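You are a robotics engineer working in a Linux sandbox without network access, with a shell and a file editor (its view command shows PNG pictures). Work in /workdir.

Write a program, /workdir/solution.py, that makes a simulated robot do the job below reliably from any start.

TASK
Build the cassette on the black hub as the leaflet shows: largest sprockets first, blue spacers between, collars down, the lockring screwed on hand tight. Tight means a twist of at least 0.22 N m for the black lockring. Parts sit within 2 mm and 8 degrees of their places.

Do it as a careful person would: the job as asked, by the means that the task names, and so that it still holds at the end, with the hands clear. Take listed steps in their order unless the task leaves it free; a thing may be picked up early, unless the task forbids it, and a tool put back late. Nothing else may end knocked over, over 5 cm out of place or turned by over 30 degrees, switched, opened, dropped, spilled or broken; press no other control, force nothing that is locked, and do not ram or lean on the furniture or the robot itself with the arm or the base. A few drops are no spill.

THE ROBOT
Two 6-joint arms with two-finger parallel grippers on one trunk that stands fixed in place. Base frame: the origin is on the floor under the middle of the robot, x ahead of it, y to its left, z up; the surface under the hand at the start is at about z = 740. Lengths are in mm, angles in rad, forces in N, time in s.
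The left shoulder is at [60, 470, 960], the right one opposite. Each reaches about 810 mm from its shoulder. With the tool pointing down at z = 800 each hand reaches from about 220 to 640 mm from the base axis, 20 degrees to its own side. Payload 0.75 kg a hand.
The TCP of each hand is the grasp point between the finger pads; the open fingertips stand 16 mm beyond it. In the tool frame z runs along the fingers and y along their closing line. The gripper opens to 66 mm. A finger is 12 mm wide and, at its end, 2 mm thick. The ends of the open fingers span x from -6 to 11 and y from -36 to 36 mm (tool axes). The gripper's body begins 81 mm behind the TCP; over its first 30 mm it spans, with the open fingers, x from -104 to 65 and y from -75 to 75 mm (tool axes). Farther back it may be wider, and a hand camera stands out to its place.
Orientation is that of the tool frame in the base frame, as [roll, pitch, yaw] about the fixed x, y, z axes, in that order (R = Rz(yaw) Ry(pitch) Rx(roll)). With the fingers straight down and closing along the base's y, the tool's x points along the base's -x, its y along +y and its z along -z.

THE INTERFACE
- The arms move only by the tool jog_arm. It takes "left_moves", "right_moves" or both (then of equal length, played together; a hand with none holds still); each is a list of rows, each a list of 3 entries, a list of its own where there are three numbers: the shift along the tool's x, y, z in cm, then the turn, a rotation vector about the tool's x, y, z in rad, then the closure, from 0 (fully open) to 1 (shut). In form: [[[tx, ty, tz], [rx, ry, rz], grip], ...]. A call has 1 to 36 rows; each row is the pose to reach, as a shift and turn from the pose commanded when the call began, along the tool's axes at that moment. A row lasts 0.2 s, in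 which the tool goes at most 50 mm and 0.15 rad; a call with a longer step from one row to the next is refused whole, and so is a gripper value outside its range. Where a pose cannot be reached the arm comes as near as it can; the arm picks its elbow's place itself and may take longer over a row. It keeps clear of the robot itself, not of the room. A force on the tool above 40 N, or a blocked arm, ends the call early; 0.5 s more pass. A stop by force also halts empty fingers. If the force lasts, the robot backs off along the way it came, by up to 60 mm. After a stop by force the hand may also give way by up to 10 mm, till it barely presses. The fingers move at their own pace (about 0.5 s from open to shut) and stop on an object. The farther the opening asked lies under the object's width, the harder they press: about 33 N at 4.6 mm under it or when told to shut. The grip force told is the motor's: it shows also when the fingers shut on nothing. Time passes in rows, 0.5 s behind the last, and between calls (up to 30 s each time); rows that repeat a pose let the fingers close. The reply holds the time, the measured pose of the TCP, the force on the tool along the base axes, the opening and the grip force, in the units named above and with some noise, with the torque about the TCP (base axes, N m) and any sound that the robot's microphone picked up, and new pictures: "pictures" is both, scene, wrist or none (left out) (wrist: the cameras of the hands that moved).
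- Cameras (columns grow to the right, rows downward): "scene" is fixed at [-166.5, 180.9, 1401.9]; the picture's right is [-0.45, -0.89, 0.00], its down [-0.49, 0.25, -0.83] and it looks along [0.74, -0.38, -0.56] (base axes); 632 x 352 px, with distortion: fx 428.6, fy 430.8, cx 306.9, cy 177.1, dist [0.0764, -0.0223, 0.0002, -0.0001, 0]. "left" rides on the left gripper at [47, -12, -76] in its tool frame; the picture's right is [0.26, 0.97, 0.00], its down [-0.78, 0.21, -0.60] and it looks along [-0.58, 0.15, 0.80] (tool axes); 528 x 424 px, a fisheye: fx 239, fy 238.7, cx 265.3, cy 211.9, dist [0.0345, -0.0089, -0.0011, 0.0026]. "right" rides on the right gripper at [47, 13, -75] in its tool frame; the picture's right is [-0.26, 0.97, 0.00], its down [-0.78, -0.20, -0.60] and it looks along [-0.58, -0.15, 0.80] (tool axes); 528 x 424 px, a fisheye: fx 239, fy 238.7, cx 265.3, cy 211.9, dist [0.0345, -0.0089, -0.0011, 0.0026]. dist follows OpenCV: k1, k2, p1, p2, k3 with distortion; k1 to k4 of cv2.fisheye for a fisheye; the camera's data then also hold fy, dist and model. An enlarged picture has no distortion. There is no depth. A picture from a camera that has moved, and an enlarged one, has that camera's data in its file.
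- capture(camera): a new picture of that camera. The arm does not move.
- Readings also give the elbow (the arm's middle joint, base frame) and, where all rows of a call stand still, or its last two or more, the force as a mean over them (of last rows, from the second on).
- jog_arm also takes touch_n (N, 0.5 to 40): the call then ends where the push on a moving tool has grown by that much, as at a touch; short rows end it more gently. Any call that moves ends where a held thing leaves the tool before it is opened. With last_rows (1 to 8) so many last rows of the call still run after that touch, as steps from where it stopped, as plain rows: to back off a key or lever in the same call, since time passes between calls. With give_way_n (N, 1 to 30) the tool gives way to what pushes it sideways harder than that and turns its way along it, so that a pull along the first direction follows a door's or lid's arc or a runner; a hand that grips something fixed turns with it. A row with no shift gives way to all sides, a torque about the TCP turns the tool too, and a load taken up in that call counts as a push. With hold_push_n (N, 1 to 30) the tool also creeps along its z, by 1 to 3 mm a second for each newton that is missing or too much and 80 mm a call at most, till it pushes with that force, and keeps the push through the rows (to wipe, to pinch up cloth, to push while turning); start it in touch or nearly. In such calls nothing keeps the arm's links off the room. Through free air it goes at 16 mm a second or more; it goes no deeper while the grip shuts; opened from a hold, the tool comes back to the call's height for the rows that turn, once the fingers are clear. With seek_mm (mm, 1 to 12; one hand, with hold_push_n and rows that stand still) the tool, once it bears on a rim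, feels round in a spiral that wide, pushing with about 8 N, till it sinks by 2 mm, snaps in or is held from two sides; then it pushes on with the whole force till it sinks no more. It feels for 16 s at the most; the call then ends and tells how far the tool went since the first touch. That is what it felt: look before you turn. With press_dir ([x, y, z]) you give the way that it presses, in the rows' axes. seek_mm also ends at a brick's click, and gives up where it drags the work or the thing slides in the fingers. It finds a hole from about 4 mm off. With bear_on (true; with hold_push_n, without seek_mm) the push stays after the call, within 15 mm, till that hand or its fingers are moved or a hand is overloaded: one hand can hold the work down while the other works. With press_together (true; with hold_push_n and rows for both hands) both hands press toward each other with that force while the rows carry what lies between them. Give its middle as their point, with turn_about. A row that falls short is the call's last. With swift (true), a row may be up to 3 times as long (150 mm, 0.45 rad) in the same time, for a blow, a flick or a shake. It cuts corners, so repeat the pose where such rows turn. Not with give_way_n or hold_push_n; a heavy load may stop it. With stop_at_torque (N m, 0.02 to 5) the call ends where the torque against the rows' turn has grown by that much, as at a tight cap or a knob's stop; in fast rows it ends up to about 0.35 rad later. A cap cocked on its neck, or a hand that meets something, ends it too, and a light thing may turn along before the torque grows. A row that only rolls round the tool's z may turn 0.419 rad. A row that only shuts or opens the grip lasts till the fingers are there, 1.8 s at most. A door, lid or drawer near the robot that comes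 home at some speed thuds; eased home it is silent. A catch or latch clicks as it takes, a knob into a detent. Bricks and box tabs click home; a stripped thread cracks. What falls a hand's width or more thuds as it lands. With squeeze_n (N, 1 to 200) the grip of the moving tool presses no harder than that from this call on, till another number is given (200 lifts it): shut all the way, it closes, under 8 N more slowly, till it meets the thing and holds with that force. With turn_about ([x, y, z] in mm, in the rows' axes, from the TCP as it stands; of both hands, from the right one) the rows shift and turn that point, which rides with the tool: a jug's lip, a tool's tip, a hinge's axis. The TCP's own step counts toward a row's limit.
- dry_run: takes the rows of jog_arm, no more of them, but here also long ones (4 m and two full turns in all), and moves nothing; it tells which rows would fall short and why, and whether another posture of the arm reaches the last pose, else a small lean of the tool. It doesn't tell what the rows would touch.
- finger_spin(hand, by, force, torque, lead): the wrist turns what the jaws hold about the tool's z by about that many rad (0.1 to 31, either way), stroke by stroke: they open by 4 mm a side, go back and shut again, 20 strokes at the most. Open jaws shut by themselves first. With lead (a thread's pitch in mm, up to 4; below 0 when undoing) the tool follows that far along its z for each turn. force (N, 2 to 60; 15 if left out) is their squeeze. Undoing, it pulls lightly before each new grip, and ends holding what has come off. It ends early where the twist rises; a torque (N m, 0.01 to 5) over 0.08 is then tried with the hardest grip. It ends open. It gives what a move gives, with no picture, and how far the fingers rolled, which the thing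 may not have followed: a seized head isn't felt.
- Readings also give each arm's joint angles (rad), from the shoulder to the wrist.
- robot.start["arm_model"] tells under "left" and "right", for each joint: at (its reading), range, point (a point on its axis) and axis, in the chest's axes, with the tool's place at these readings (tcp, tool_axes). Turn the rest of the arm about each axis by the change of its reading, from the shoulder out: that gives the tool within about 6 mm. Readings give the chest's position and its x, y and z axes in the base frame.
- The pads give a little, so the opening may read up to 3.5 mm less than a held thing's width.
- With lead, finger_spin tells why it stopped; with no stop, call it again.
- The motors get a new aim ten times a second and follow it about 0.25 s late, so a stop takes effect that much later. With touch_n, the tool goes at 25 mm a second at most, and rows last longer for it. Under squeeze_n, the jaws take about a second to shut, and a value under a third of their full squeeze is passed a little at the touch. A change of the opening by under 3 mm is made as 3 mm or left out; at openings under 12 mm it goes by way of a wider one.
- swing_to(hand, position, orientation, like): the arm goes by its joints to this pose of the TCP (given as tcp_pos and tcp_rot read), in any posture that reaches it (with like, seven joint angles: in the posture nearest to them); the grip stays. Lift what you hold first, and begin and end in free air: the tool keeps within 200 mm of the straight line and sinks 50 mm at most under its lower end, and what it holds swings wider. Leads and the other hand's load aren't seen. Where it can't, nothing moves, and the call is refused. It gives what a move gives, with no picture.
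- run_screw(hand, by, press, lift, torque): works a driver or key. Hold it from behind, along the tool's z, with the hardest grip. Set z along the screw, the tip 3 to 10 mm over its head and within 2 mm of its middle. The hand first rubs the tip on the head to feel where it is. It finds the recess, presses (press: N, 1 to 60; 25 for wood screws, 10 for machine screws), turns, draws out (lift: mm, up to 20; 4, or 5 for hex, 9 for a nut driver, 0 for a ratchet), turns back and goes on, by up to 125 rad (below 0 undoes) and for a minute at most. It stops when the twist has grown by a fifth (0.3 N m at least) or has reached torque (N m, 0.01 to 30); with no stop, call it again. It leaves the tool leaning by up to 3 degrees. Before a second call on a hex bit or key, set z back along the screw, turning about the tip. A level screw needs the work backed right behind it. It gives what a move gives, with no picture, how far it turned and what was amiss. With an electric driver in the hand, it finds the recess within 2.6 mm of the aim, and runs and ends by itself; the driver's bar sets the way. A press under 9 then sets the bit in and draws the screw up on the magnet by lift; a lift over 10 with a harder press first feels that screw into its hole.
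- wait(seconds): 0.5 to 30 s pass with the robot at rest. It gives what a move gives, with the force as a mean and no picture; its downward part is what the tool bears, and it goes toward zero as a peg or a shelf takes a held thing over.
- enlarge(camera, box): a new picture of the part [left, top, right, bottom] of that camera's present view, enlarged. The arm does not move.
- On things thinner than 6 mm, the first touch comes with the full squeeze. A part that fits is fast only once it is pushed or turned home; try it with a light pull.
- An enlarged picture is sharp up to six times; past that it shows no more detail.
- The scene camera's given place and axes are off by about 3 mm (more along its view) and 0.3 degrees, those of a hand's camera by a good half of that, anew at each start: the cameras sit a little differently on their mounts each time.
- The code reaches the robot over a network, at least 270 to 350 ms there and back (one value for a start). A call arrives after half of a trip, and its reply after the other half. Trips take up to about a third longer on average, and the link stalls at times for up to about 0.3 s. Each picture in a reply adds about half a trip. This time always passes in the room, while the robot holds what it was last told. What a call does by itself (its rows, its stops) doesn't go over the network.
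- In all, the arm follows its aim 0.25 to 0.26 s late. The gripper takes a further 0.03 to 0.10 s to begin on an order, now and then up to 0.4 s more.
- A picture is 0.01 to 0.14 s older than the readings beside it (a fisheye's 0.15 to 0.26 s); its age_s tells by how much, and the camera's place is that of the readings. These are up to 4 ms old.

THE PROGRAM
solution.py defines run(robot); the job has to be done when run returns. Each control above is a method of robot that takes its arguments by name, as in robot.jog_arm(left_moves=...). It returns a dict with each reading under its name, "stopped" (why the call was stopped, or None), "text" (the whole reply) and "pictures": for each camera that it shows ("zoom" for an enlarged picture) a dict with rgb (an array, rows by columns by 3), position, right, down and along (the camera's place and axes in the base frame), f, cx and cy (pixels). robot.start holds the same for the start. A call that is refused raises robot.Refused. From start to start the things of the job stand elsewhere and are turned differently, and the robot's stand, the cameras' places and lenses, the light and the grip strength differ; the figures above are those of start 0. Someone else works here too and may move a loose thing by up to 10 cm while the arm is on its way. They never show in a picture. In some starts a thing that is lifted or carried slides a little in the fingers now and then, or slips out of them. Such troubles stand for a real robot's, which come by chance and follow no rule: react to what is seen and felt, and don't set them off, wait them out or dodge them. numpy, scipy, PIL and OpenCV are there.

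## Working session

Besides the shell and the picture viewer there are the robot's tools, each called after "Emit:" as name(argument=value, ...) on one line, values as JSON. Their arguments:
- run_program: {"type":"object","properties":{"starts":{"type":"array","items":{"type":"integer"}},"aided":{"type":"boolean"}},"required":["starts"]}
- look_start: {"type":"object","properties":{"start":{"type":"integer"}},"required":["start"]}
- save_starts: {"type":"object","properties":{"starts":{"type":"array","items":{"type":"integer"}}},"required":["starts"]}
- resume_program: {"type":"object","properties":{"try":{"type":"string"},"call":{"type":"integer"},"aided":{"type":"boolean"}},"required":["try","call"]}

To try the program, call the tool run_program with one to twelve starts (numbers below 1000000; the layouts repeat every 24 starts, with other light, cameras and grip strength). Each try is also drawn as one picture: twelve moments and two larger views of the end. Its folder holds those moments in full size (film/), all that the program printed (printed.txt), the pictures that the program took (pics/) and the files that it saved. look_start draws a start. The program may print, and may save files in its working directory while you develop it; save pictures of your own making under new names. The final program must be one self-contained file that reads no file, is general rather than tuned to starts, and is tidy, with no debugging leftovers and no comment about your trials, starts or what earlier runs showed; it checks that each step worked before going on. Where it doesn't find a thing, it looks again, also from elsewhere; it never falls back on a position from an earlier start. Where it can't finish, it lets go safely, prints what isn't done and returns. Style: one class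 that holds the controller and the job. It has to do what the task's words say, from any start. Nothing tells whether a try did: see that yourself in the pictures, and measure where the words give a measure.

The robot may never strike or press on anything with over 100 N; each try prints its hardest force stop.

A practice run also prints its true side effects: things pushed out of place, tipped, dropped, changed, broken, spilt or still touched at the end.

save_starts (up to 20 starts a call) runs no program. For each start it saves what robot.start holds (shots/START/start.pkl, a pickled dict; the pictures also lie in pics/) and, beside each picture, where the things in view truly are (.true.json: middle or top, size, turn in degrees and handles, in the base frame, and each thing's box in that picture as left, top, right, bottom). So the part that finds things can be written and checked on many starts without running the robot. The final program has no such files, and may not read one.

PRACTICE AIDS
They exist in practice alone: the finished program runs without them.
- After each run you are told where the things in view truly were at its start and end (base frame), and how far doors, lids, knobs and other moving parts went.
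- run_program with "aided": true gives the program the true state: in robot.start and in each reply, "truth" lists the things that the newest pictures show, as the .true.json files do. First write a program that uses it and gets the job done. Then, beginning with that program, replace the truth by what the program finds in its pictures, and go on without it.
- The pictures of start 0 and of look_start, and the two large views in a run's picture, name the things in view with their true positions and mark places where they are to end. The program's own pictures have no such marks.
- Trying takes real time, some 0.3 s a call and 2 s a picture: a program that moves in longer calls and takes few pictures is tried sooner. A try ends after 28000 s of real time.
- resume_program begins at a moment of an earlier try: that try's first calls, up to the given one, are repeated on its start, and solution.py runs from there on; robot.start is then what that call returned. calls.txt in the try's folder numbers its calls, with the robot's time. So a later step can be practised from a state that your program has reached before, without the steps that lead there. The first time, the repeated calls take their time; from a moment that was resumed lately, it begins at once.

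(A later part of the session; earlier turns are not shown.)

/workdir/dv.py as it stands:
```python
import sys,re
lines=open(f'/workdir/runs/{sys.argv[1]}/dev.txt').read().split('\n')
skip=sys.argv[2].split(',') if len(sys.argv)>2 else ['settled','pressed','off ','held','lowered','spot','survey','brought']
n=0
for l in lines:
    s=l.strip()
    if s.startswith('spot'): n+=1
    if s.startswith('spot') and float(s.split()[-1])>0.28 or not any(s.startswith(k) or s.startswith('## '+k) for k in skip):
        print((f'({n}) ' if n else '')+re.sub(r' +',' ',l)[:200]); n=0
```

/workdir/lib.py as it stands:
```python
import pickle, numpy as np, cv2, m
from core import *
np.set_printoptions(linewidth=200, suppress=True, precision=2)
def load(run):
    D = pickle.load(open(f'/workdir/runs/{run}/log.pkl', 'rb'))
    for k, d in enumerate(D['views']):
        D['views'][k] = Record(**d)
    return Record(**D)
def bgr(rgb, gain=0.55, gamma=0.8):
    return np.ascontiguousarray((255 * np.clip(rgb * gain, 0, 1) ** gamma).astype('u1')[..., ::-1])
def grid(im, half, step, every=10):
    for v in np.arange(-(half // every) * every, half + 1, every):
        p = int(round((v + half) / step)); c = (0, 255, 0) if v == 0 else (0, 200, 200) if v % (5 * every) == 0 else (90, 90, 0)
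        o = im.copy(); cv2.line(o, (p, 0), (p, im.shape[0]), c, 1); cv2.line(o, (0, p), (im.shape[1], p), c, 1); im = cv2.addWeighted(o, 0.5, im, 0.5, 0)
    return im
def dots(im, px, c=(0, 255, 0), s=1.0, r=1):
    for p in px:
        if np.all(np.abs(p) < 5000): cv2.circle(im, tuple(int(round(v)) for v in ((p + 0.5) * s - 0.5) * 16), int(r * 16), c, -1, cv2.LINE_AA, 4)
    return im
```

```bash
cd /workdir && python3 dv.py 047_start122 | sed -n '/done 13-tooth/,$p' | cut -c1-190 | head -120; cat show.py
```

```text
## done 13-tooth sprocket call 367 t 795.6 real 968
 grasp right rim True 0.0 1.0 0.83 0.69 80.99
 close [ 1.16 0.27 -0.14] [-0.08 -0.04 0.21] 0.65
 take right rim True 0.0 1.0 0.83 0.69
 gripped 46.0 23.1 [-0.04 -0.42 0.62] [4.9, 1.8, 0.2]
 wide 0.67
 seat [ 0.05 0.29 -0.2 ] [-0.02 -0.01 -0.01] 0.59 hub [-0.98 0.74 -0.11] 0.68
## done 11-tooth sprocket call 392 t 845.8 real 1134
 grasp right rim True 0.0 1.0 0.66 0.69 75.31
 close [11.44 -1.62 9.38] [ 0. 0. -0.] 0.04
 close [ 8.78 7.93 -3.88] [-0. -0. -0.] 0.05
slab board [-97.87 430.08 0.14]
 grasp left rim True 0.0 0.5 0.22 None 2.24
 close [ 7.08 0.9 -1.37] [0.01 0.01 0. ] 0.06
 close [10.39 2.58 -3.18] [ 0.01 0. -0. ] 0.06
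TROUBLE the lockring is not in its place
(3)  confirm [477.76 -54.08 751.57] [0.59 0.11 0.8 ] 0.16
(3)  confirm [483.22 -54.06 737.04] [ 0.01 -0.2 0.98] 0.17
(5)  confirm [481.95 -50.35 738.93] [ 0.16 -0.26 0.95] 0.17
(4)  confirm [478.38 -51.48 742.06] [0.11 0.31 0.94] 0.19
(2)  confirm [546.87 -55.77 738.2 ] [-0. 0.04 -1. ] 0.08
(2)  confirm [551.14 -59.6 706.17] [-0.01 -0.01 1. ] 0.0
(1)  confirm [487.72 -54.75 717.24] [ 0.13 -0.03 0.99] 0.0
(1)  confirm [582.67 22.33 739.86] [ 0.13 -0.01 -0.99] 0.0
(1)  confirm [463.5 47.84 766.46] [ 0.07 -0.82 0.57] 0.0
(2)  confirm [420.69 42.24 772.32] [ 0.1 -0.81 0.57] 0.0
(16)  confirm [490.63 -46.1 733.44] [ 0.01 -0.1 -1. ] 0.18
(1)  spot [514.09 69.86 745. ] [522.14 105.42 776.94] [-0.1 0.02 0.99] 0.29
 confirm [516.45 102.61 789.45] [ 0.12 -0.15 -0.98] 0.0
(2)  confirm [475.99 -55.81 764.57] [0.26 0.6 0.76] 0.0
(4)  route lacks right 14.83 3 [138.61 13.7 ]
 confirm [550.39 -52.1 737.78] [0.13 0.13 0.98] 0.19
 route lacks right 17.15 5 [ 14.95 137.93]
(1)  confirm [482.12 -59.34 718.36] [-0.12 -0.08 0.99] 0.0
(5)  confirm [551.68 102.75 766.43] [-0.01 0.12 0.99] 0.0
(6)  confirm [ 552.34 -143.48 736.48] [0.14 0.1 0.98] 0.2
(1)  confirm [ 484.62 -150.94 748.29] [-0. -0. 1.] 0.15
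(3)  confirm [ 475.28 -261.11 734.31] [ 0.05 -0.21 0.98] 0.0
(2)  spot [516.37 -98. 878.53] [ 541.31 -112.65 856.75] [ 0.04 -0.03 1. ] 0.56
 confirm [ 539.5 -108.93 868.79] [-0.18 -0.05 -0.98] 0.16
(5)  drag right 3.0 0.07 [ 0.47 0.61 -0.64] [ 0.28 -0.79 -0.54] [-40. -69.28 0. ]
 route lacks right 3.96 3 [138.53 11.03]
 close [ -7.7 -11.44 6.12] [ 0.51 1.27 -0. ] 0.1
 close [ 8.5 3.76 -7.72] [0.58 3.15 0. ] 0.15
TROUBLE the lockring lay where it could not be gripped
(1)  grasp right face False 0.0 1.0 0.07 None 0.66
 close [8.6 4.81 1.27] [-0.97 -1.17 0. ] 0.1
 close [14.35 -1.39 -2.26] [ 0.26 -0.07 0. ] 0.18
TROUBLE the lockring is not in its place
(2)  route lacks right 3.14 5 [34.76 14.27]
 confirm [549.02 -93.19 761.24] [-0.7 0.03 0.71] 0.1
 route lacks right 3.7 5 [16.73 36.62]
(4)  confirm [ 542.82 -117.51 764.55] [ 0.63 -0.37 0.68] 0.09
(4)  drag right 7.0 0.5 [ 0.46 0.61 -0.64] [-0.29 0.79 0.54] [ -8.68 -49.24 0. ]
 route lacks right 2.02 3 [138.95 -8.44]
 close [ 7.52 2.59 -9.05] [-0.74 0.69 0. ] 0.14
 close [ 0.43 0.6 -6.86] [-1.47 0.86 -0. ] 0.12
TROUBLE the lockring lay where it could not be gripped
call 666 jog_arm t 1575.6 STOP stopped in row 10 (right hand): the force on the tool passed its limit at 40 N (the readings are from after the stop); the commanded pose is now the measured o
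TROUBLE stopped in row 10 (right hand): the force on the tool passed its limit at 40 N (the readings are from after the stop); the commanded pose is now the measured one
(2)  confirm [546.36 -85.14 752.07] [ 0.38 -0.1 0.92] 0.07
(9) TROUBLE there is no room to grip the lockring
(1) TROUBLE there is no room to grip the lockring
(2)  confirm [655.1 -90. 812.98] [ 0.5 -0.49 0.71] 0.0
(3) TROUBLE there is no room to grip the lockring
(3)  drag right 3.0 0.07 [ 0.46 0.61 -0.64] [ 0.29 -0.79 -0.54] [ -8.68 -49.24 0. ]
 route lacks right 8.1 3 [138.78 -5.38]
 close [-8.01 0.94 1.21] [-0.46 0.44 0. ] 0.13
 route lacks right 0.28 2 [-9.43 1.78]
 close [-8.12 -9.46 4.48] [-0.55 -0.01 0. ] 0.18
TROUBLE the lockring lay where it could not be gripped
(1)  grasp right face False 0.0 1.0 0.02 None 0.19
 close [ 9.23 0.53 -3.13] [-1.21 -0.39 0. ] 0.15
 close [-1.89 7.44 14.24] [ 0.99 1.79 -0. ] 0.12
TROUBLE the lockring is not in its place
(1)  drag right 3.0 0.07 [ 0.65 0.41 -0.64] [-0.76 0.35 -0.54] [ -8.68 -49.24 0. ]
 route lacks right 5.73 3 [138.51 -8.05]
 close [11.95 12.14 -9.08] [-0.1 1.5 0. ] 0.11
call 745 jog_arm t 1784.7 STOP stopped in row 6 (right hand): the force on the tool passed its limit at 40 N (the readings are from after the stop); the commanded pose is now the measured on
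TROUBLE stopped in row 6 (right hand): the force on the tool passed its limit at 40 N (the readings are from after the stop); the commanded pose is now the measured one
call 748 jog_arm t 1789.8 STOP stopped in row 8 (right hand): the force on the tool passed its limit at 40 N (the readings are from after the stop); the commanded pose is now the measured on
 drag right 3.0 0.07 [ 0.65 0.41 -0.64] [-0.76 0.35 -0.54] [ -8.68 -49.24 0. ]
 route lacks right 5.83 2 [-11.44 -8.05]
 close [ 7.34 -5.27 9.16] [-1.52 -0.04 0. ] 0.19
 route lacks right 0.95 2 [ -7.89 -13.92]
call 753 jog_arm t 1799.4 STOP stopped in row 7 (right hand): the force on the tool passed its limit at 40 N (the readings are from after the stop); the commanded pose is now the measured on
TROUBLE stopped in row 7 (right hand): the force on the tool passed its limit at 40 N (the readings are from after the stop); the commanded pose is now the measured one
call 756 jog_arm t 1804.3 STOP stopped in row 7 (right hand): the force on the tool passed its limit at 40 N (the readings are from after the stop); the commanded pose is now the measured on
 grasp right face False 0.0 1.0 0.01 None 0.09
 route lacks right 11.17 3 [-11.22 30.31]
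call 759 jog_arm t 1809.6 STOP stopped in row 7 (right hand): the force on the tool passed its limit at 40 N (the readings are from after the stop); the commanded pose is now the measured on
TROUBLE stopped in row 7 (right hand): the force on the tool passed its limit at 40 N (the readings are from after the stop); the commanded pose is now the measured one
call 762 jog_arm t 1813.9 STOP stopped in row 5 (right hand): the force on the tool passed its limit at 40 N (the readings are from after the stop); the commanded pose is now the measured on
 drag right 3.0 0.07 [ 0.65 0.41 -0.64] [-0.76 0.35 -0.54] [ -8.68 -49.24 0. ]
 route lacks right 6.41 2 [-11.56 -8.05]
 close [ 5.65 -4.71 9.12] [0.37 1.11 0. ] 0.21
 route lacks right 0.56 2 [ -7.62 -13.92]
call 767 jog_arm t 1824.1 STOP stopped in row 7 (right hand): the force on the tool passed its limit at 40 N (the readings are from after the stop); the commanded pose is now the measured on
TROUBLE stopped in row 7 (right hand): the force on the tool passed its limit at 40 N (the readings are from after the stop); the commanded pose is now the measured one
call 770 jog_arm t 1829.2 STOP stopped in row 7 (right hand): the force on the tool passed its limit at 40 N (the readings are from after the stop); the commanded pose is now the measured on
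 drag right 3.0 0.07 [ 0.65 0.41 -0.64] [-0.76 0.35 -0.54] [ -8.68 -49.24 0. ]
 route lacks right 5.71 2 [-11.14 -8.05]
 close [15.1 10.68 -9.45] [-0.1 2.88 0. ] 0.15
 route lacks right 0.29 2 [ -7.33 -13.92]
 close [ 3.87 -0.78 -8.81] [ 1.14 0.79 -0. ] 0.45
 dragged [ -3.25 -2.01 -11.81] [5.7, 2.1, -3.9]
TROUBLE the lockring lay where it could not be gripped
(1)  grasp right face False 0.0 1.0 0.09 None 0.26
 close [ 3.01 -4.82 2.48] [ 0.33 1.08 -0. ] 0.17
 close [4.07 6.52 3.46] [ 1.29 -1.65 -0. ] 0.11
TROUBLE the lockring is not in its place
(1) TROUBLE there is no room to grip the lockring
(6)  grasp right face False 0.0 1.0 0.32 None 3.2
 close [-1.46 7.46 6.95] [-2.29 -4.3 0. ] 0.07
 close [ 7. -4.79 -1.48] [ 2.37 -1.92 -0. ] 0.06
TROUBLE the lockring is not in its place
(6)  spot [ 585.54 -225.5 745. ] [ 607.56 -240.7 755.49] [ 0.93 -0.08 0.35] 0.37
 confirm [ 611.66 -244.51 754.25] [-0.91 0.17 -0.37] 0.0
(9)  confirm [ 543.76 -148.1 736.03] [0.48 0.35 0.8 ] 0.0
(1) TROUBLE there is no room to grip the lockring
from lib import *
import sys
P={p.name:p for p in cassette_parts()}
def prep(v):
    if v.rgb.dtype==np.uint8: v.rgb=v.rgb.astype(np.float32)/v.balance
    c=getattr(v,'covers',[]); mask_fingers(v,[c for h in SIDE for c in finger_corners(v.tools[h],v.open[h])]); v.covers=c or []; return v
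def outline_of(v,part,T):
    side=1 if (v.T[:3,3]-T[:3,3])@T[:3,2]>0 else -1
    return np.vstack(part_outlines(part.kind,part.teeth,side))
def picture(v,size=440,label='',marks=True):
    prep(v); im=bgr(v.rgb,0.6,0.65); s=size/max(im.shape); im=cv2.resize(im,None,fx=s,fy=s,interpolation=cv2.INTER_AREA if s<1 else cv2.INTER_CUBIC)
    if marks and getattr(v,'fit',None) is not None and v.part:
        v.covers=[]
        dots(im,project(v,carry(v.fit,in_sight(v,outline_of(v,P[v.part],v.fit),v.fit)[:,0])),(0,255,0),s,0.7)
    if marks and getattr(v,'hub',None) is not None:
        dots(im,project(v,carry(v.hub,in_sight(v,np.vstack(hub_outlines()),v.hub)[:,0])),(255,255,0),s,0.5)
    cv2.putText(im,f'{label} {v.call} {v.hand} {getattr(v,"tag","")}',(4,14),0,0.5,(0,255,255)); return im
if __name__=='__main__':
    ims=[]; size=440; marks=True
    for a in sys.argv[1:]:
        if a.isdigit(): size=int(a); continue
        if a=='plain': marks=False; continue
        r,_,sel=a.partition(':'); D=load(r)
        V=[v for v in D.views if not sel or any(int(x.split('-')[0])<=v.call<=int(x.split('-')[-1]) if x[0].isdigit() else getattr(v,'tag','')==x for x in sel.split(','))]
        ims+=[picture(v,size,r[:3],marks) for v in V]
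    print(len(ims)); m.mont(ims[-16:],'v/m.png',min(1800//size,len(ims)))
```

View /workdir/runs/047_start122/film.png

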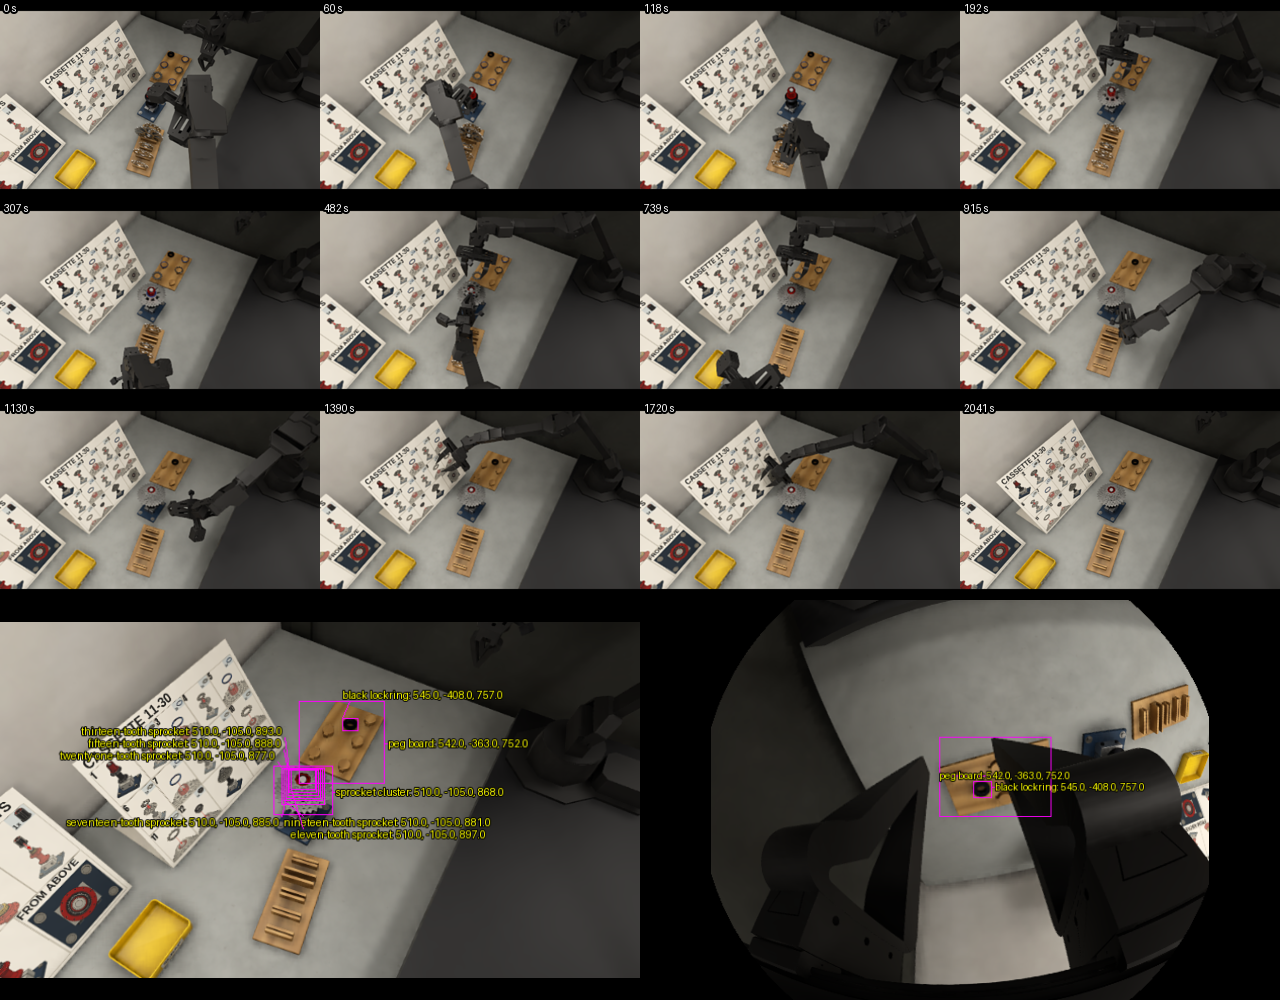

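```bash
cd /workdir && python3 show.py 440 047_start122:392-420 && grep -n "spot\|confirm" runs/047_start121/dev.txt | head -70 | cut -c1-150
```

```text
10
181:  spot [ 482.29 -123.04  745.  ] [ 498.99 -111.92  777.03] [0.01 0.11 0.99] 0.13
182:  spot [ 412.29 -123.04  745.  ] [ 454.05 -129.93  788.55] [-0.91  0.05 -0.42] 0.12
183:  spot [ 482.29 -193.04  745.  ] [ 508.96 -209.97  758.35] [ 0.21 -0.94 -0.25] 0.13
184:  spot [482.29 -53.04 745.  ] [491.88 -81.9  756.8 ] [-0.   -1.    0.06] 0.11
185:  spot [ 552.29 -123.04  745.  ] [ 503.44 -115.74  774.77] [-0.73  0.46  0.51] 0.14
186:  spot [ 412.29 -193.04  745.  ] [ 413.6  -224.61  756.5 ] [-0.56  0.74  0.37] 0.12
187:  spot [412.29 -53.04 745.  ] [421.34 -51.82 798.15] [0.53 0.52 0.67] 0.15
188:  spot [ 552.29 -193.04  745.  ] [ 520.92 -153.79  781.28] [-0.05 -0.06 -1.  ] 0.1
189:  spot [552.29 -53.04 745.  ] [586.83 -32.   783.21] [0.23 0.31 0.92] 0.13
190:  spot [ 470. -140.  745.] [ 476.57 -126.93  764.94] [-0.51  0.7  -0.51] 0.12
191:  spot [470. -70. 745.] [512.61 -92.51 785.07] [ 0.38 -0.77  0.52] 0.12
192:  spot [ 540. -140.  745.] [ 529.46 -110.71  789.43] [ 0.96  0.23 -0.14] 0.18
193:  spot [540. -70. 745.] [544.19 -86.21 760.36] [0.07 0.71 0.71] 0.15
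194:  spot [ 400. -140.  745.] [ 439.98 -159.36  814.23] [-0.79  0.04  0.61] 0.09
195:  spot [ 470. -210.  745.] [ 500.71 -240.06  768.25] [ 0.81 -0.18 -0.56] 0.18
196:  spot [400. -70. 745.] [415.24 -58.04 816.36] [-0.67 -0.73  0.13] 0.17
197:  spot [ 540. -210.  745.] [ 509.79 -214.92  756.07] [-0.17  0.9   0.39] 0.1
198:  spot [ 400. -210.  745.] [ 405.07 -223.66  764.95] [-0.23  0.76  0.61] 0.15
199:  spot [510.82 -98.39 877.78] [513.76 -95.82 882.41] [-0.02  0.04  1.  ] 0.2
200:  spot [ 482.29 -123.04  745.  ] [491.38 -99.67 759.38] [ 0.44 -0.08  0.89] 0.11
201:  spot [ 412.29 -123.04  745.  ] [443.92 -90.27 814.6 ] [0.01 0.07 1.  ] 0.11
202:  spot [ 482.29 -193.04  745.  ] [ 466.54 -206.88  763.8 ] [-0.07 -0.11  0.99] 0.08
203:  spot [482.29 -53.04 745.  ] [466.69 -85.92 793.35] [0.56 0.13 0.82] 0.17
204:  spot [ 552.29 -123.04  745.  ] [ 501.56 -125.95  762.37] [-0.58 -0.75  0.3 ] 0.12
205:  spot [ 412.29 -193.04  745.  ] [ 415.7  -228.39  778.76] [-0.11  0.18 -0.98] 0.15
206:  spot [412.29 -53.04 745.  ] [430.36 -30.43 783.42] [-0.91 -0.21  0.35] 0.13
207:  spot [ 552.29 -193.04  745.  ] [ 573.91 -171.57  792.57] [-0.1   0.13 -0.99] 0.17
208:  spot [552.29 -53.04 745.  ] [539.56 -60.55 753.5 ] [ 0.41 -0.18  0.89] 0.14
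209:  spot [ 470. -140.  745.] [ 463.5  -130.47  792.51] [-0.39  0.92  0.03] 0.16
210:  spot [470. -70. 745.] [463.62 -88.54 800.57] [-0.96 -0.12 -0.27] 0.18
211:  spot [ 540. -140.  745.] [ 532.44 -103.31  742.68] [-0.01 -0.06  1.  ] 0.12
212:  spot [540. -70. 745.] [555.74 -58.11 741.98] [-0.37 -0.04 -0.93] 0.14
213:  spot [ 400. -140.  745.] [ 400.97 -175.17  791.6 ] [ 0.07 -0.6   0.79] 0.17
214:  spot [ 470. -210.  745.] [ 471.34 -214.81  756.14] [-0.03 -0.35  0.94] 0.11
215:  spot [400. -70. 745.] [433.65 -64.11 785.75] [0.54 0.25 0.81] 0.13
216:  spot [ 540. -210.  745.] [ 559.32 -175.92  804.11] [ 0.06 -0.35  0.94] 0.15
217:  spot [ 400. -210.  745.] [ 418.7  -237.75  770.04] [-0.08  0.15 -0.98] 0.16
218:  spot [510.82 -98.39 877.78] [512.38 -98.72 892.27] [ 0.19 -0.05  0.98] 0.16
219:  spot [ 482.29 -123.04  745.  ] [485.85 -86.67 771.2 ] [-0.74 -0.67  0.06] 0.12
220:  spot [ 412.29 -123.04  745.  ] [ 422.04 -148.22  767.24] [-0.57  0.73  0.37] 0.16
221:  spot [ 482.29 -193.04  745.  ] [ 481.19 -146.71  772.3 ] [ 0.94 -0.32  0.08] 0.15
222:  spot [482.29 -53.04 745.  ] [469.08 -83.54 795.86] [0.05 0.14 0.99] 0.16
223:  spot [ 552.29 -123.04  745.  ] [ 541.69 -116.42  784.25] [ 0.89  0.2  -0.42] 0.12
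224:  spot [ 412.29 -193.04  745.  ] [ 424.12 -149.63  772.86] [-0.54  0.77  0.33] 0.18
225:  spot [412.29 -53.04 745.  ] [426.83 -15.09 770.01] [ 0.29 -0.89  0.34] 0.17
226:  spot [ 552.29 -193.04  745.  ] [ 511.85 -190.43  812.72] [ 0.06 -1.   -0.07] 0.14
227:  spot [552.29 -53.04 745.  ] [539.3  -93.84 760.77] [-0.97 -0.02  0.25] 0.13
228:  spot [ 570. -140.  745.] [ 617.15 -122.66  770.78] [ 0.96  0.19 -0.21] 0.14
229:  spot [570. -70. 745.] [547.66 -88.05 773.54] [-0.15  0.7   0.7 ] 0.15
230:  spot [ 570. -210.  745.] [ 588.89 -196.63  758.77] [-0.85  0.35 -0.38] 0.18
231:  spot [ 640. -140.  745.] [ 657.59 -125.48  788.34] [ 0.99  0.15 -0.08] 0.2
232:  spot [640. -70. 745.] [612.21 -53.52 763.53] [-0.98 -0.09  0.19] 0.22
233:  confirm [605.21 -57.45 763.9 ] [-0.96 -0.18  0.2 ] 0.11
234:  spot [ 640. -210.  745.] [ 688.26 -205.63  759.43] [ 0.12 -0.93 -0.33] 0.22
239:  spot [ 688.26 -205.63  745.  ] [ 704.86 -215.26  759.48] [-0.97 -0.25 -0.04] 0.17
240:  spot [ 618.26 -205.63  745.  ] [ 633.5  -184.72  785.31] [-0.96 -0.06  0.27] 0.22
241:  confirm [ 638.5  -178.44  770.43] [-0.94 -0.02  0.35] 0.09
242:  spot [ 688.26 -275.63  745.  ] [ 669.71 -279.87  764.06] [-0.54 -0.8   0.28] 0.15
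243:  spot [ 688.26 -135.63  745.  ] [ 663.8  -121.47  762.34] [-0.8   0.13 -0.58] 0.18
244:  spot [ 758.26 -205.63  745.  ] [ 742.87 -232.09  767.13] [-0.57  0.77  0.3 ] 0.13
245:  spot [ 618.26 -275.63  745.  ] [ 653.83 -292.78  767.19] [-0.99  0.1   0.07] 0.17
246:  spot [ 618.26 -135.63  745.  ] [ 634.42 -185.82  786.1 ] [-0.92 -0.16  0.35] 0.19
247:  spot [ 758.26 -275.63  745.  ] [ 738.2  -290.76  763.54] [-0.07  0.02 -1.  ] 0.2
248:  spot [ 758.26 -135.63  745.  ] [ 723.59 -165.08  765.58] [-0.56  0.09 -0.83] 0.18
249:  spot [ 688.26 -205.63  745.  ] [ 722.77 -200.14  781.27] [-0.53  0.2  -0.82] 0.17
250:  spot [ 618.26 -205.63  745.  ] [ 615.17 -197.47  805.34] [ 1.   -0.05 -0.02] 0.16
251:  spot [ 688.26 -275.63  745.  ] [ 683.65 -259.76  756.09] [0.33 0.11 0.94] 0.22
256:  spot [ 683.65 -259.76  745.  ] [ 704.14 -246.54  777.93] [0.58 0.14 0.8 ] 0.22
261:  spot [ 704.14 -246.54  745.  ] [ 724.23 -215.93  772.06] [-0.24  0.13  0.96] 0.14
262:  spot [ 634.14 -246.54  745.  ] [ 664.16 -246.49  798.94] [-0.17  0.01  0.99] 0.13
```

View /workdir/v/m.png

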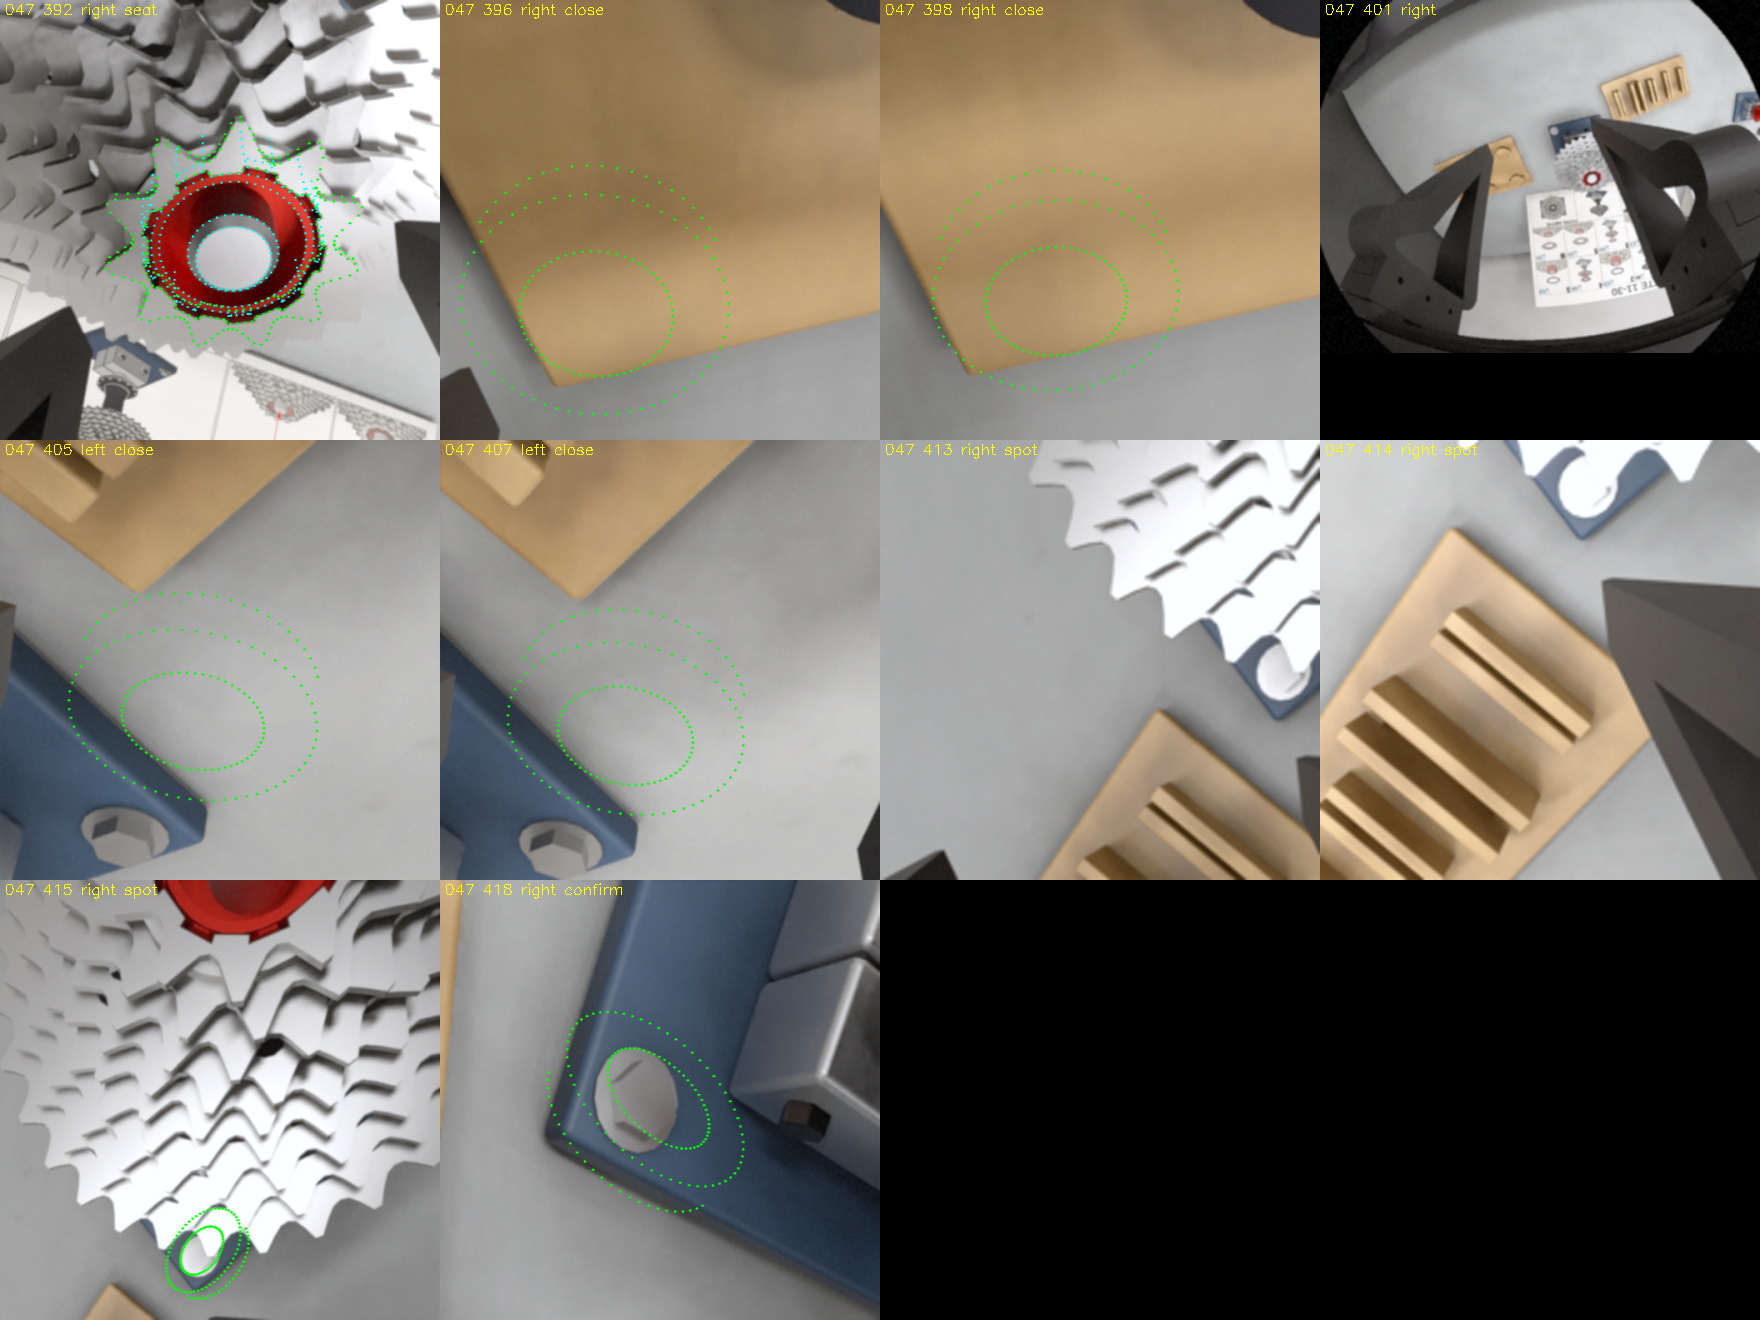

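```bash
cd /workdir && for s in 115 116 119; do echo "=== $s"; grep -n -B7 -A9 "TROUBLE" runs/047_start$s/dev.txt | cut -c1-230 | sed 's/the commanded pose is now the measured one//; s/(the readings are from after the stop)//' | head -90; done
```

```text
=== 115
17-    settled 5 0.34 1.75
18-  pressed [  0.27   0.66 -10.58] [-3.0, 2.1, 3.4] 10.3
19-  held [ 0.04 -0.33 -0.48] [ 0.06 -0.12 -0.03] 0.48 hub [ 0.24 -0.23  0.68] 0.71
20-       off [  0.18   0.5  -10.64] [ 0.78 -0.29  0.01]
21-  lowered -19.64 [ -0.08  -0.33 -18.98] [-9.5, 7.7, 4.8]
22-  lowered -27.98 [  0.13  -0.69 -17.57] [-12.2, 14.9, 11.2]
23-call 66 jog_arm t 172.1 STOP stopped in row 13 (left hand): the force on the tool passed its limit at 40 N ;  [] [481.4, -38.7, 889.0] [511.7, -134
24:TROUBLE stopped in row 13 (left hand): the force on the tool passed its limit at 40 N ; 
25-call 69 jog_arm t 176.9 STOP stopped in row 5 (left hand): the force on the tool passed its limit at 40 N ;  [] [476.7, -35.8, 889.0] [511.6, -134.
26-  seat [ 0.16 -0.04  0.28] [-0.09 -0.12  0.21] 0.48 hub [-0.17 -0.11 -0.28] 0.62
27-## done sprocket cluster call 74 t 190.1 real 191
28-  grasp right rim True 0.0 1.0 0.79 0.76 87.63
29-  close [-0.24 -0.05  0.32] [ 0.06  0.04 -0.  ] 0.64
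30-  take right rim True 0.0 1.0 0.79 0.76
31-    settled 5 0.66 -0.52
32-  gripped 40.3 28.9 [0.61 0.53 0.54] [2.0, 0.7, 0.3]
33-  held [ 0.57 -0.95 -0.09] [ 0.03 -0.15  0.  ] 0.51 hub [-0.13  0.61 -0.22] 0.69
--
88-  gripped 1.1 28.9 [-2.22 -0.11 -1.22] [0.0, 0.3, 0.0]
89-    wide 0.57
90-  held [1.14 0.18 0.28] [ 0.21  0.11 -0.15] 0.57 hub [ 0.08 -1.11  7.84] 0.26
91-       off [ 1.32 -0.47 14.61] [-0.03  0.24 -0.35]
92-    wide 0.55
93-  held [-0.18  0.24 -0.03] [ 0.1  -0.01  0.01] 0.55 hub [ 0.08 -0.98  7.4 ] 0.29
94-       off [ 0.88 -0.31 12.21] [ 0.14  0.37 -0.31]
95:TROUBLE the freehub is not to be seen
96-    wide 0.57
97-  held [ 0.13 -0.4  -0.17] [-0.06  0.07 -0.04] 0.57 hub [ 0.11 -1.16  7.38] 0.27
98-       off [ 0.23 -0.61 12.34] [-0.13  0.34 -0.03]
99-    wide 0.55
100-  held [0.09 0.02 0.02] [-0.12 -0.14  0.06] 0.55 hub [ 0.08 -0.25  0.21] 0.72
101-       off [-0.57  0.79 11.04] [-0.22  0.29  0.03]
102-## brought 19-tooth sprocket call 208 t 464.4 real 535
103-    settled 0 0.46 5.25
104-  held [-0.15 -0.19 -0.05] [ 0.15  0.03 -0.1 ] 0.58 hub [ 0.12 -0.16  0.07] 0.78
=== 116
212-  pressed [ 0.19  0.52 -3.29] [-12.5, -9.6, 1.8] 37.4
213-  held [-0.19  0.    0.04] [-0.2   0.02 -0.  ] 0.52 hub [-0.2   0.95 -0.07] 0.32
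214-       off [-0.01  0.19 -2.47] [-0.53  0.02 -0.15]
215-  ring [-0.88 -0.31  4.62] [0.01 0.   1.  ] 0.7
216-    settled 0 0.37 -0.43
217-  stroke 0 False [0.   0.07] 0.6 17.8
218-    settled 3 0.79 1.37
219:TROUBLE the fingers missed the lockring
220-  ring [-1.04 -0.53  4.35] [0.01 0.   1.  ] 0.69
221-    settled 0 0.95 0.37
222-  stroke 0 False [ 0.   -0.01] -0.4 17.6
223-    settled 0 0.9 -0.6
224-  stroke 1 False [0.   0.01] -0.1 17.3
225-    settled 0 1.19 -1.0
226-  stroke 2 False [0.   0.03] 0.6 17.2
227-  ring [-0.99 -0.49  3.76] [ 0.01 -0.    1.  ] 0.74
228-    settled 2 0.62 -0.83
=== 119
43-## done first spacer call 100 t 239.6 real 251
44-  grasp left face True 0.0 1.0 0.77 0.36 41.71
45-  close [ 1.03 -2.99  0.47] [  -0.14    0.09 -117.68] 0.67
46-  take left face True 0.0 1.0 0.75 0.36
47-    settled 4 0.51 -0.62
48-  gripped 0.7 33.3 [-0.6  -0.51  0.04] [2.6, -1.3, 0.0]
49-call 115 jog_arm t 279.9 STOP stopped in row 16 (left hand): the arm was blocked;  [] [520.3, -37.8, 925.3] [300.7, -420.2, 1079.7]
50:TROUBLE stopped in row 16 (left hand): the arm was blocked; 
51-    wide 0.61
52-  held [-1.04  0.52 -0.41] [ 0.24 -0.54 -0.32] 0.61 hub [-0.24 -0.65  0.3 ] 0.73
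53-       off [-0.71 -0.27 12.12] [ 0.24 -0.78 -0.23]
54-## brought 21-tooth sprocket call 121 t 292.6 real 303
55-    settled 0 0.21 5.04
56-  held [ 0.05 -0.1   0.  ] [0.1  0.12 0.01] 0.59 hub [-0.18 -0.61  0.14] 0.83
57-       off [-0.01  0.04  5.31] [-0.23 -0.27 -0.18]
58-call 127 jog_arm t 300.9 STOP stopped in row 1 (left hand): the arm was blocked;  [] [520.2, -36.7, 904.0] [514.4, -137.2, 963.9]
59:TROUBLE stopped in row 1 (left hand): the arm was blocked; 
60-    wide 0.61
61-  held [ 0.06 -0.01  0.13] [ 0.04 -0.07  0.04] 0.61 hub [-0.29 -0.63  0.47] 0.73
62-       off [ 0.2  -1.08 13.11] [ 0.08 -0.22  0.2 ]
63-## brought 21-tooth sprocket call 135 t 320.5 real 337
64-    settled 2 0.29 3.25
65-  held [ 0.02 -0.06  0.15] [ 0.01 -0.01 -0.05] 0.58 hub [-0.37 -0.56  0.27] 0.85
66-       off [-0.19  0.07  3.87] [0.15 0.03 0.07]
67-    settled 0 0.11 4.37
68-  pressed [ 0.43 -0.27 -5.81] [-1.0, 0.7, 6.3] 0.7
--
91-## done second spacer call 185 t 410.7 real 449
92-  grasp left face True 0.0 1.0 0.36 0.36 38.44
93-  close [ 0.72  1.26 -0.04] [-0.04  0.16  2.15] 0.64
94-  take left face True 0.0 1.0 0.35 0.36
95-    settled 1 0.63 -0.43
96-  gripped 0.5 32.7 [ 0.19 -0.05 -0.12] [-3.2, 7.3, 0.3]
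97-call 198 jog_arm t 450.6 STOP stopped in row 17 (left hand): the arm was blocked;  [] [522.1, -37.3, 925.9] [302.4, -419.9, 1078.2]
98:TROUBLE stopped in row 17 (left hand): the arm was blocked; 
99-call 202 jog_arm t 459.4 STOP stopped in row 7 (left hand): the arm was blocked;  [] [522.2, -36.8, 915.0] [302.2, -419.9, 1077.9]
100:TROUBLE stopped in row 7 (left hand): the arm was blocked; 
101-call 205 jog_arm t 465.6 STOP stopped in row 7 (left hand): the arm was blocked;  [] [522.2, -37.1, 916.5] [302.1, -419.9, 1077.8]
102-    wide 0.59
103-  held [0.49 0.62 0.43] [-0.45 -0.14 -0.42] 0.59 hub [-0.29 -0.36  0.2 ] 0.74
104-       off [ 0.48  0.63 12.31] [-0.88  0.4  -0.55]
105-## brought 19-tooth sprocket call 208 t 471.5 real 511
106-    settled 1 0.48 2.84
107-  held [ 0.34  0.12 -0.25] [-0.03 -0.   -0.03] 0.57 hub [-0.29 -0.6  -0.22] 0.83
108-       off [0.17 0.68 1.75] [0.04 0.28 0.08]
109-    settled 3 0.36 2.94
--
131-## done third spacer call 265 t 570.2 real 685
132-  grasp left face True 0.0 1.0 0.84 0.36 41.54
133-  close [ 0.91 -1.44  0.25] [-0.01  0.14  2.14] 0.63
134-  take left face True 0.0 1.0 0.82 0.36
135-    settled 3 0.26 -0.46
136-  gripped 0.5 32.8 [-0.07 -0.33  0.37] [-0.4, 0.3, 1.5]
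137-call 278 jog_arm t 607.2 STOP stopped in row 24 (left hand): the arm was blocked;  [] [523.8, -38.1, 949.6] [303.4, -419.2, 1076.6]
138:TROUBLE stopped in row 24 (left hand): the arm was blocked; 
139-call 280 jog_arm t 610.7 STOP stopped in row 6 (left hand): the arm was blocked;  [] [523.9, -38.1, 961.0] [303.2, -419.2, 1076.5]
140-call 283 jog_arm t 617.2 STOP stopped in row 6 (left hand): the arm was blocked;  [] [523.3, -38.0, 914.5] [303.1, -419.2, 1076.3]
141:TROUBLE stopped in row 6 (left hand): the arm was blocked; 
142-    wide 0.58
143-  held [ 1.45  0.41 -0.11] [-0.4  -0.03 -0.4 ] 0.59 hub [-0.26 -0.66 -0.19] 0.78
144-       off [ 0.65  0.93 12.98] [-0.56  0.23 -0.28]
145-## brought 17-tooth sprocket call 288 t 627.2 real 743
146-    settled 0 0.79 5.32
147-call 290 jog_arm t 632.1 STOP stopped in row 2 (left hand): the arm was blocked;  [] [522.2, -36.7, 908.8] [514.5, -137.1, 953.3]
148:TROUBLE stopped in row 2 (left hand): the arm was blocked; 
149-  spot [393.39 179.66 745.  ] [392.66 185.85 747.25] [-0.21  0.03  0.98] 0.82
150-  confirm [392.37 185.39 746.69] [-0.2   0.03  0.98] 0.7
151-  grasp left wall False 0.0 0.25 0.54 None 1.36
152-  close [ 1.53  0.36 -0.43] [-0.62  0.18 -0.08] 0.74
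153-  take left wall False 0.0 0.25 0.53 None
154-    settled 5 0.82 0.51
155-  gripped 18.0 33.0 [-0.29 -0.03 -0.38] [1.2, 0.0, 0.4]
156-  meeting right face True 1.0 0.9 None 0.2 [ 45.65  40.93  55.6   40.9   77.74 -83.27]
157-  close [-0.44  0.57  1.45] [ 0.81  0.26 -0.35] 0.68
--
160-  gripped 0.7 32.9 [ 0.07 -1.92  0.75] [-4.9, -0.3, 9.3]
161-  meeting left face True 1.0 0.88 0.36 0.46 [32.2  40.26 81.19 73.57 88.52 92.28]
162-  close [ 0.08  0.22 -0.61] [-0.43 -0.3  -2.1 ] 0.76
163-  take left face True 0.0 1.0 0.73 0.36
164-    settled 1 0.28 -0.27
165-  gripped 0.5 33.0 [-0.03 -0.57  0.55] [0.4, -2.6, 0.1]
166-call 367 jog_arm t 829.4 STOP stopped in row 7 (left hand): the arm was blocked;  [] [522.6, -37.7, 914.2] [306.3, -419.8, 1071.9]
167:TROUBLE stopped in row 7 (left hand): the arm was blocked; 
168-call 371 jog_arm t 837.9 STOP stopped in row 8 (left hand): the arm was blocked;  [] [522.0, -37.6, 913.0] [306.9, -419.2, 1069.5]
169:TROUBLE stopped in row 8 (left hand): the arm was blocked; 
170-    wide 0.57
171-  held [ 1.77 -1.41 -0.63] [-0.16  0.01 -0.28] 0.57 hub [-0.05 -0.48  0.18] 0.76
172-       off [ 1.24 -0.08 11.52] [-0.19  0.41 -0.06]
173-## brought 17-tooth sprocket call 377 t 850.5 real 1030
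174-    settled 0 0.4 6.33
```

```bash
cd /workdir && grep -n -B9 -A9 "force on the tool passed" runs/047_start119/dev.txt | cut -c1-230 | sed 's/the commanded pose is now the measured one//; s/(the readings are from after the stop)//' | head -60; cat calls.py; python3 calls.py 047_start119 112 130 | cut -c1-260
```

```text
196-  held [-0.04 -0.21 -0.18] [-0.05  0.15 -0.02] 0.57 hub [-0.07 -0.62 -0.1 ] 0.84
197-       off [ 0.05 -0.03  3.45] [ 0.58  0.1  -0.17]
198-    settled 0 0.21 3.95
199-  pressed [-0.38  0.38 -6.06] [-1.2, 0.6, 5.0] 0.5
200-  held [0.18 0.17 0.64] [-1.12 -0.21 -0.04] 0.51 hub [-0.18 -0.54 -0.22] 0.74
201-       off [-0.14  0.38 -5.29] [-0.73 -0.15 -0.08]
202-  seat [ 0.16  0.36 -0.04] [ 0.03 -0.32  0.12] 0.46 hub [-0.1  -0.06 -0.19] 0.76
203-## done 15-tooth sprocket call 424 t 967.7 real 1192
204-  grasp right rim True 0.0 1.0 0.66 0.73 75.2
205:call 426 jog_arm t 972.0 STOP stopped in row 7 (right hand): the force on the tool passed its limit at 50 N ;  [] [300.9, 419.5, 1078.4] [512.8, -
206:TROUBLE stopped in row 7 (right hand): the force on the tool passed its limit at 50 N ; 
207-  grasp right rim True 0.0 1.0 0.61 0.75 70.31
208-  close [-0.38  0.15  0.64] [ 0.11 -0.01 -0.01] 0.75
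209-  take right rim True 0.0 1.0 0.61 0.75
210-    settled 4 0.22 0.1
211-  gripped 54.2 32.7 [ 0.31  0.3  -0.25] [-0.7, 0.4, 0.6]
212-    wide 0.7
213-  held [-0.19 -0.87 -0.12] [-0.11  0.29 -0.01] 0.7 hub [-0.4   0.55  0.02] 0.58
214-       off [ 0.22 -0.31 14.6 ] [-0.14  0.27  0.2 ]
215-## brought 13-tooth sprocket call 445 t 1008.2 real 1229
from lib import *
import sys
D=load(sys.argv[1]); a,b=map(int,sys.argv[2:4])
for n,(name,k,r) in enumerate(D.log,1):
    if a<=n<=b:
        h=k.get('hand') or k.get('camera') or ('left' if 'left_moves' in k else 'right')
        rows=k.get(h+'_moves')
        s=f'{n} {name} {h} rows={len(rows) if rows else 0}'
        if h+'_tcp_pos' in r: s+=f" t={r['t']} pos={r[h+'_tcp_pos']} open={r[h+'_opening']} F={r[h+'_ft_force']} q={np.round(np.delete(r[h+'_joint angles'],2)/DEG,1)} {r.get('stopped') or ''} {r.get('heard') or ''}"
        print(s)
112 jog_arm left rows=3 t=267.8 pos=[429.9, 163.3, 811.4] open=0.7 F=[2.6, -1.3, 0.0] q=[ 57.3  36.1 102.1 -66.3  52.8 -55.3]  
113 jog_arm left rows=13 t=271.2 pos=[426.6, 162.0, 860.2] open=0.7 F=[0.7, -1.2, -1.9] q=[ 57.4  29.1 102.  -60.6  55.2 -64.4]  
114 jog_arm left rows=16 t=275.4 pos=[441.3, 170.6, 953.4] open=0.7 F=[3.6, -5.6, -1.4] q=[  55.7   14.7  120.8 -104.1   49.     3.3]  
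115 jog_arm left rows=16 t=279.9 pos=[520.3, -37.8, 925.3] open=0.7 F=[2.0, -2.4, -1.3] q=[  53.9   47.9   81.2 -147.7   43.1   70.7] stopped in row 16 (left hand): the arm was blocked; the commanded pose is now the measured one 
116 swing_to left rows=0 t=280.9 pos=[520.2, -37.6, 923.9] open=0.7 F=[-0.4, 0.4, -1.5] q=[  53.9   47.9   81.2 -147.4   42.8   70.3]  
117 jog_arm left rows=6 t=283.0 pos=[520.5, -37.9, 936.3] open=0.7 F=[1.5, -2.1, -2.3] q=[  53.9   46.3   81.3 -146.2   41.2   68.9]  
118 jog_arm left rows=8 t=285.5 pos=[520.6, -37.6, 925.7] open=0.7 F=[0.4, -1.4, -1.7] q=[  53.8   47.9   81.2 -148.    43.2   70.9]  
119 jog_arm left rows=7 t=287.8 pos=[521.1, -36.5, 914.7] open=0.7 F=[-0.1, 1.3, -0.6] q=[  53.8   49.4   80.9 -148.2   44.4   71.5]  
120 jog_arm right rows=19 t=292.6 pos=[514.6, -137.2, 963.7] open=52.4 F=[0.3, -0.8, -1.2] q=[ 31.6  41.6  45.9  13.1  87.2 104.6]  
121 enlarge right rows=0
122 jog_arm left rows=6 t=295.4 pos=[520.5, -36.4, 908.2] open=0.7 F=[0.6, -1.9, -2.9] q=[  53.9   50.3   80.8 -148.6   45.5   71.4]  
123 jog_arm left rows=2 t=296.7 pos=[520.5, -36.4, 908.3] open=0.7 F=[1.4, -1.0, -1.8] q=[  54.    50.3   80.8 -148.5   45.5   71.4]  
124 enlarge right rows=0
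125 jog_arm left rows=1 t=298.2 pos=[520.6, -35.2, 903.0] open=0.7 F=[-6.5, 10.5, 3.6] q=[  54.    51.    80.7 -148.4   46.3   71.8]  
126 jog_arm left rows=1 t=299.3 pos=[519.8, -37.1, 904.4] open=0.7 F=[-2.6, 2.5, 2.0] q=[  54.1   51.1   80.5 -148.9   46.3   71.8]  
127 jog_arm left rows=1 t=300.9 pos=[520.2, -36.7, 904.0] open=0.7 F=[0.4, 1.1, -0.7] q=[  54.    51.1   80.5 -148.6   46.2   71.7] stopped in row 1 (left hand): the arm was blocked; the commanded pose is now the measured one 
128 swing_to left rows=0 t=301.9 pos=[520.1, -36.7, 903.0] open=0.7 F=[1.7, -1.6, -3.0] q=[  54.    51.1   80.5 -148.4   46.    71.5]  
129 jog_arm right rows=3 t=303.3 pos=[513.8, -137.5, 964.2] open=52.4 F=[-13.1, -7.4, -4.9] q=[ 31.7  41.6  45.9  12.9  87.5 104.6]  
130 jog_arm right rows=11 t=306.4 pos=[514.8, -144.8, 985.7] open=52.4 F=[8.4, 5.7, 3.4] q=[ 31.   42.3  40.4  12.9  93.2 105. ]  
```

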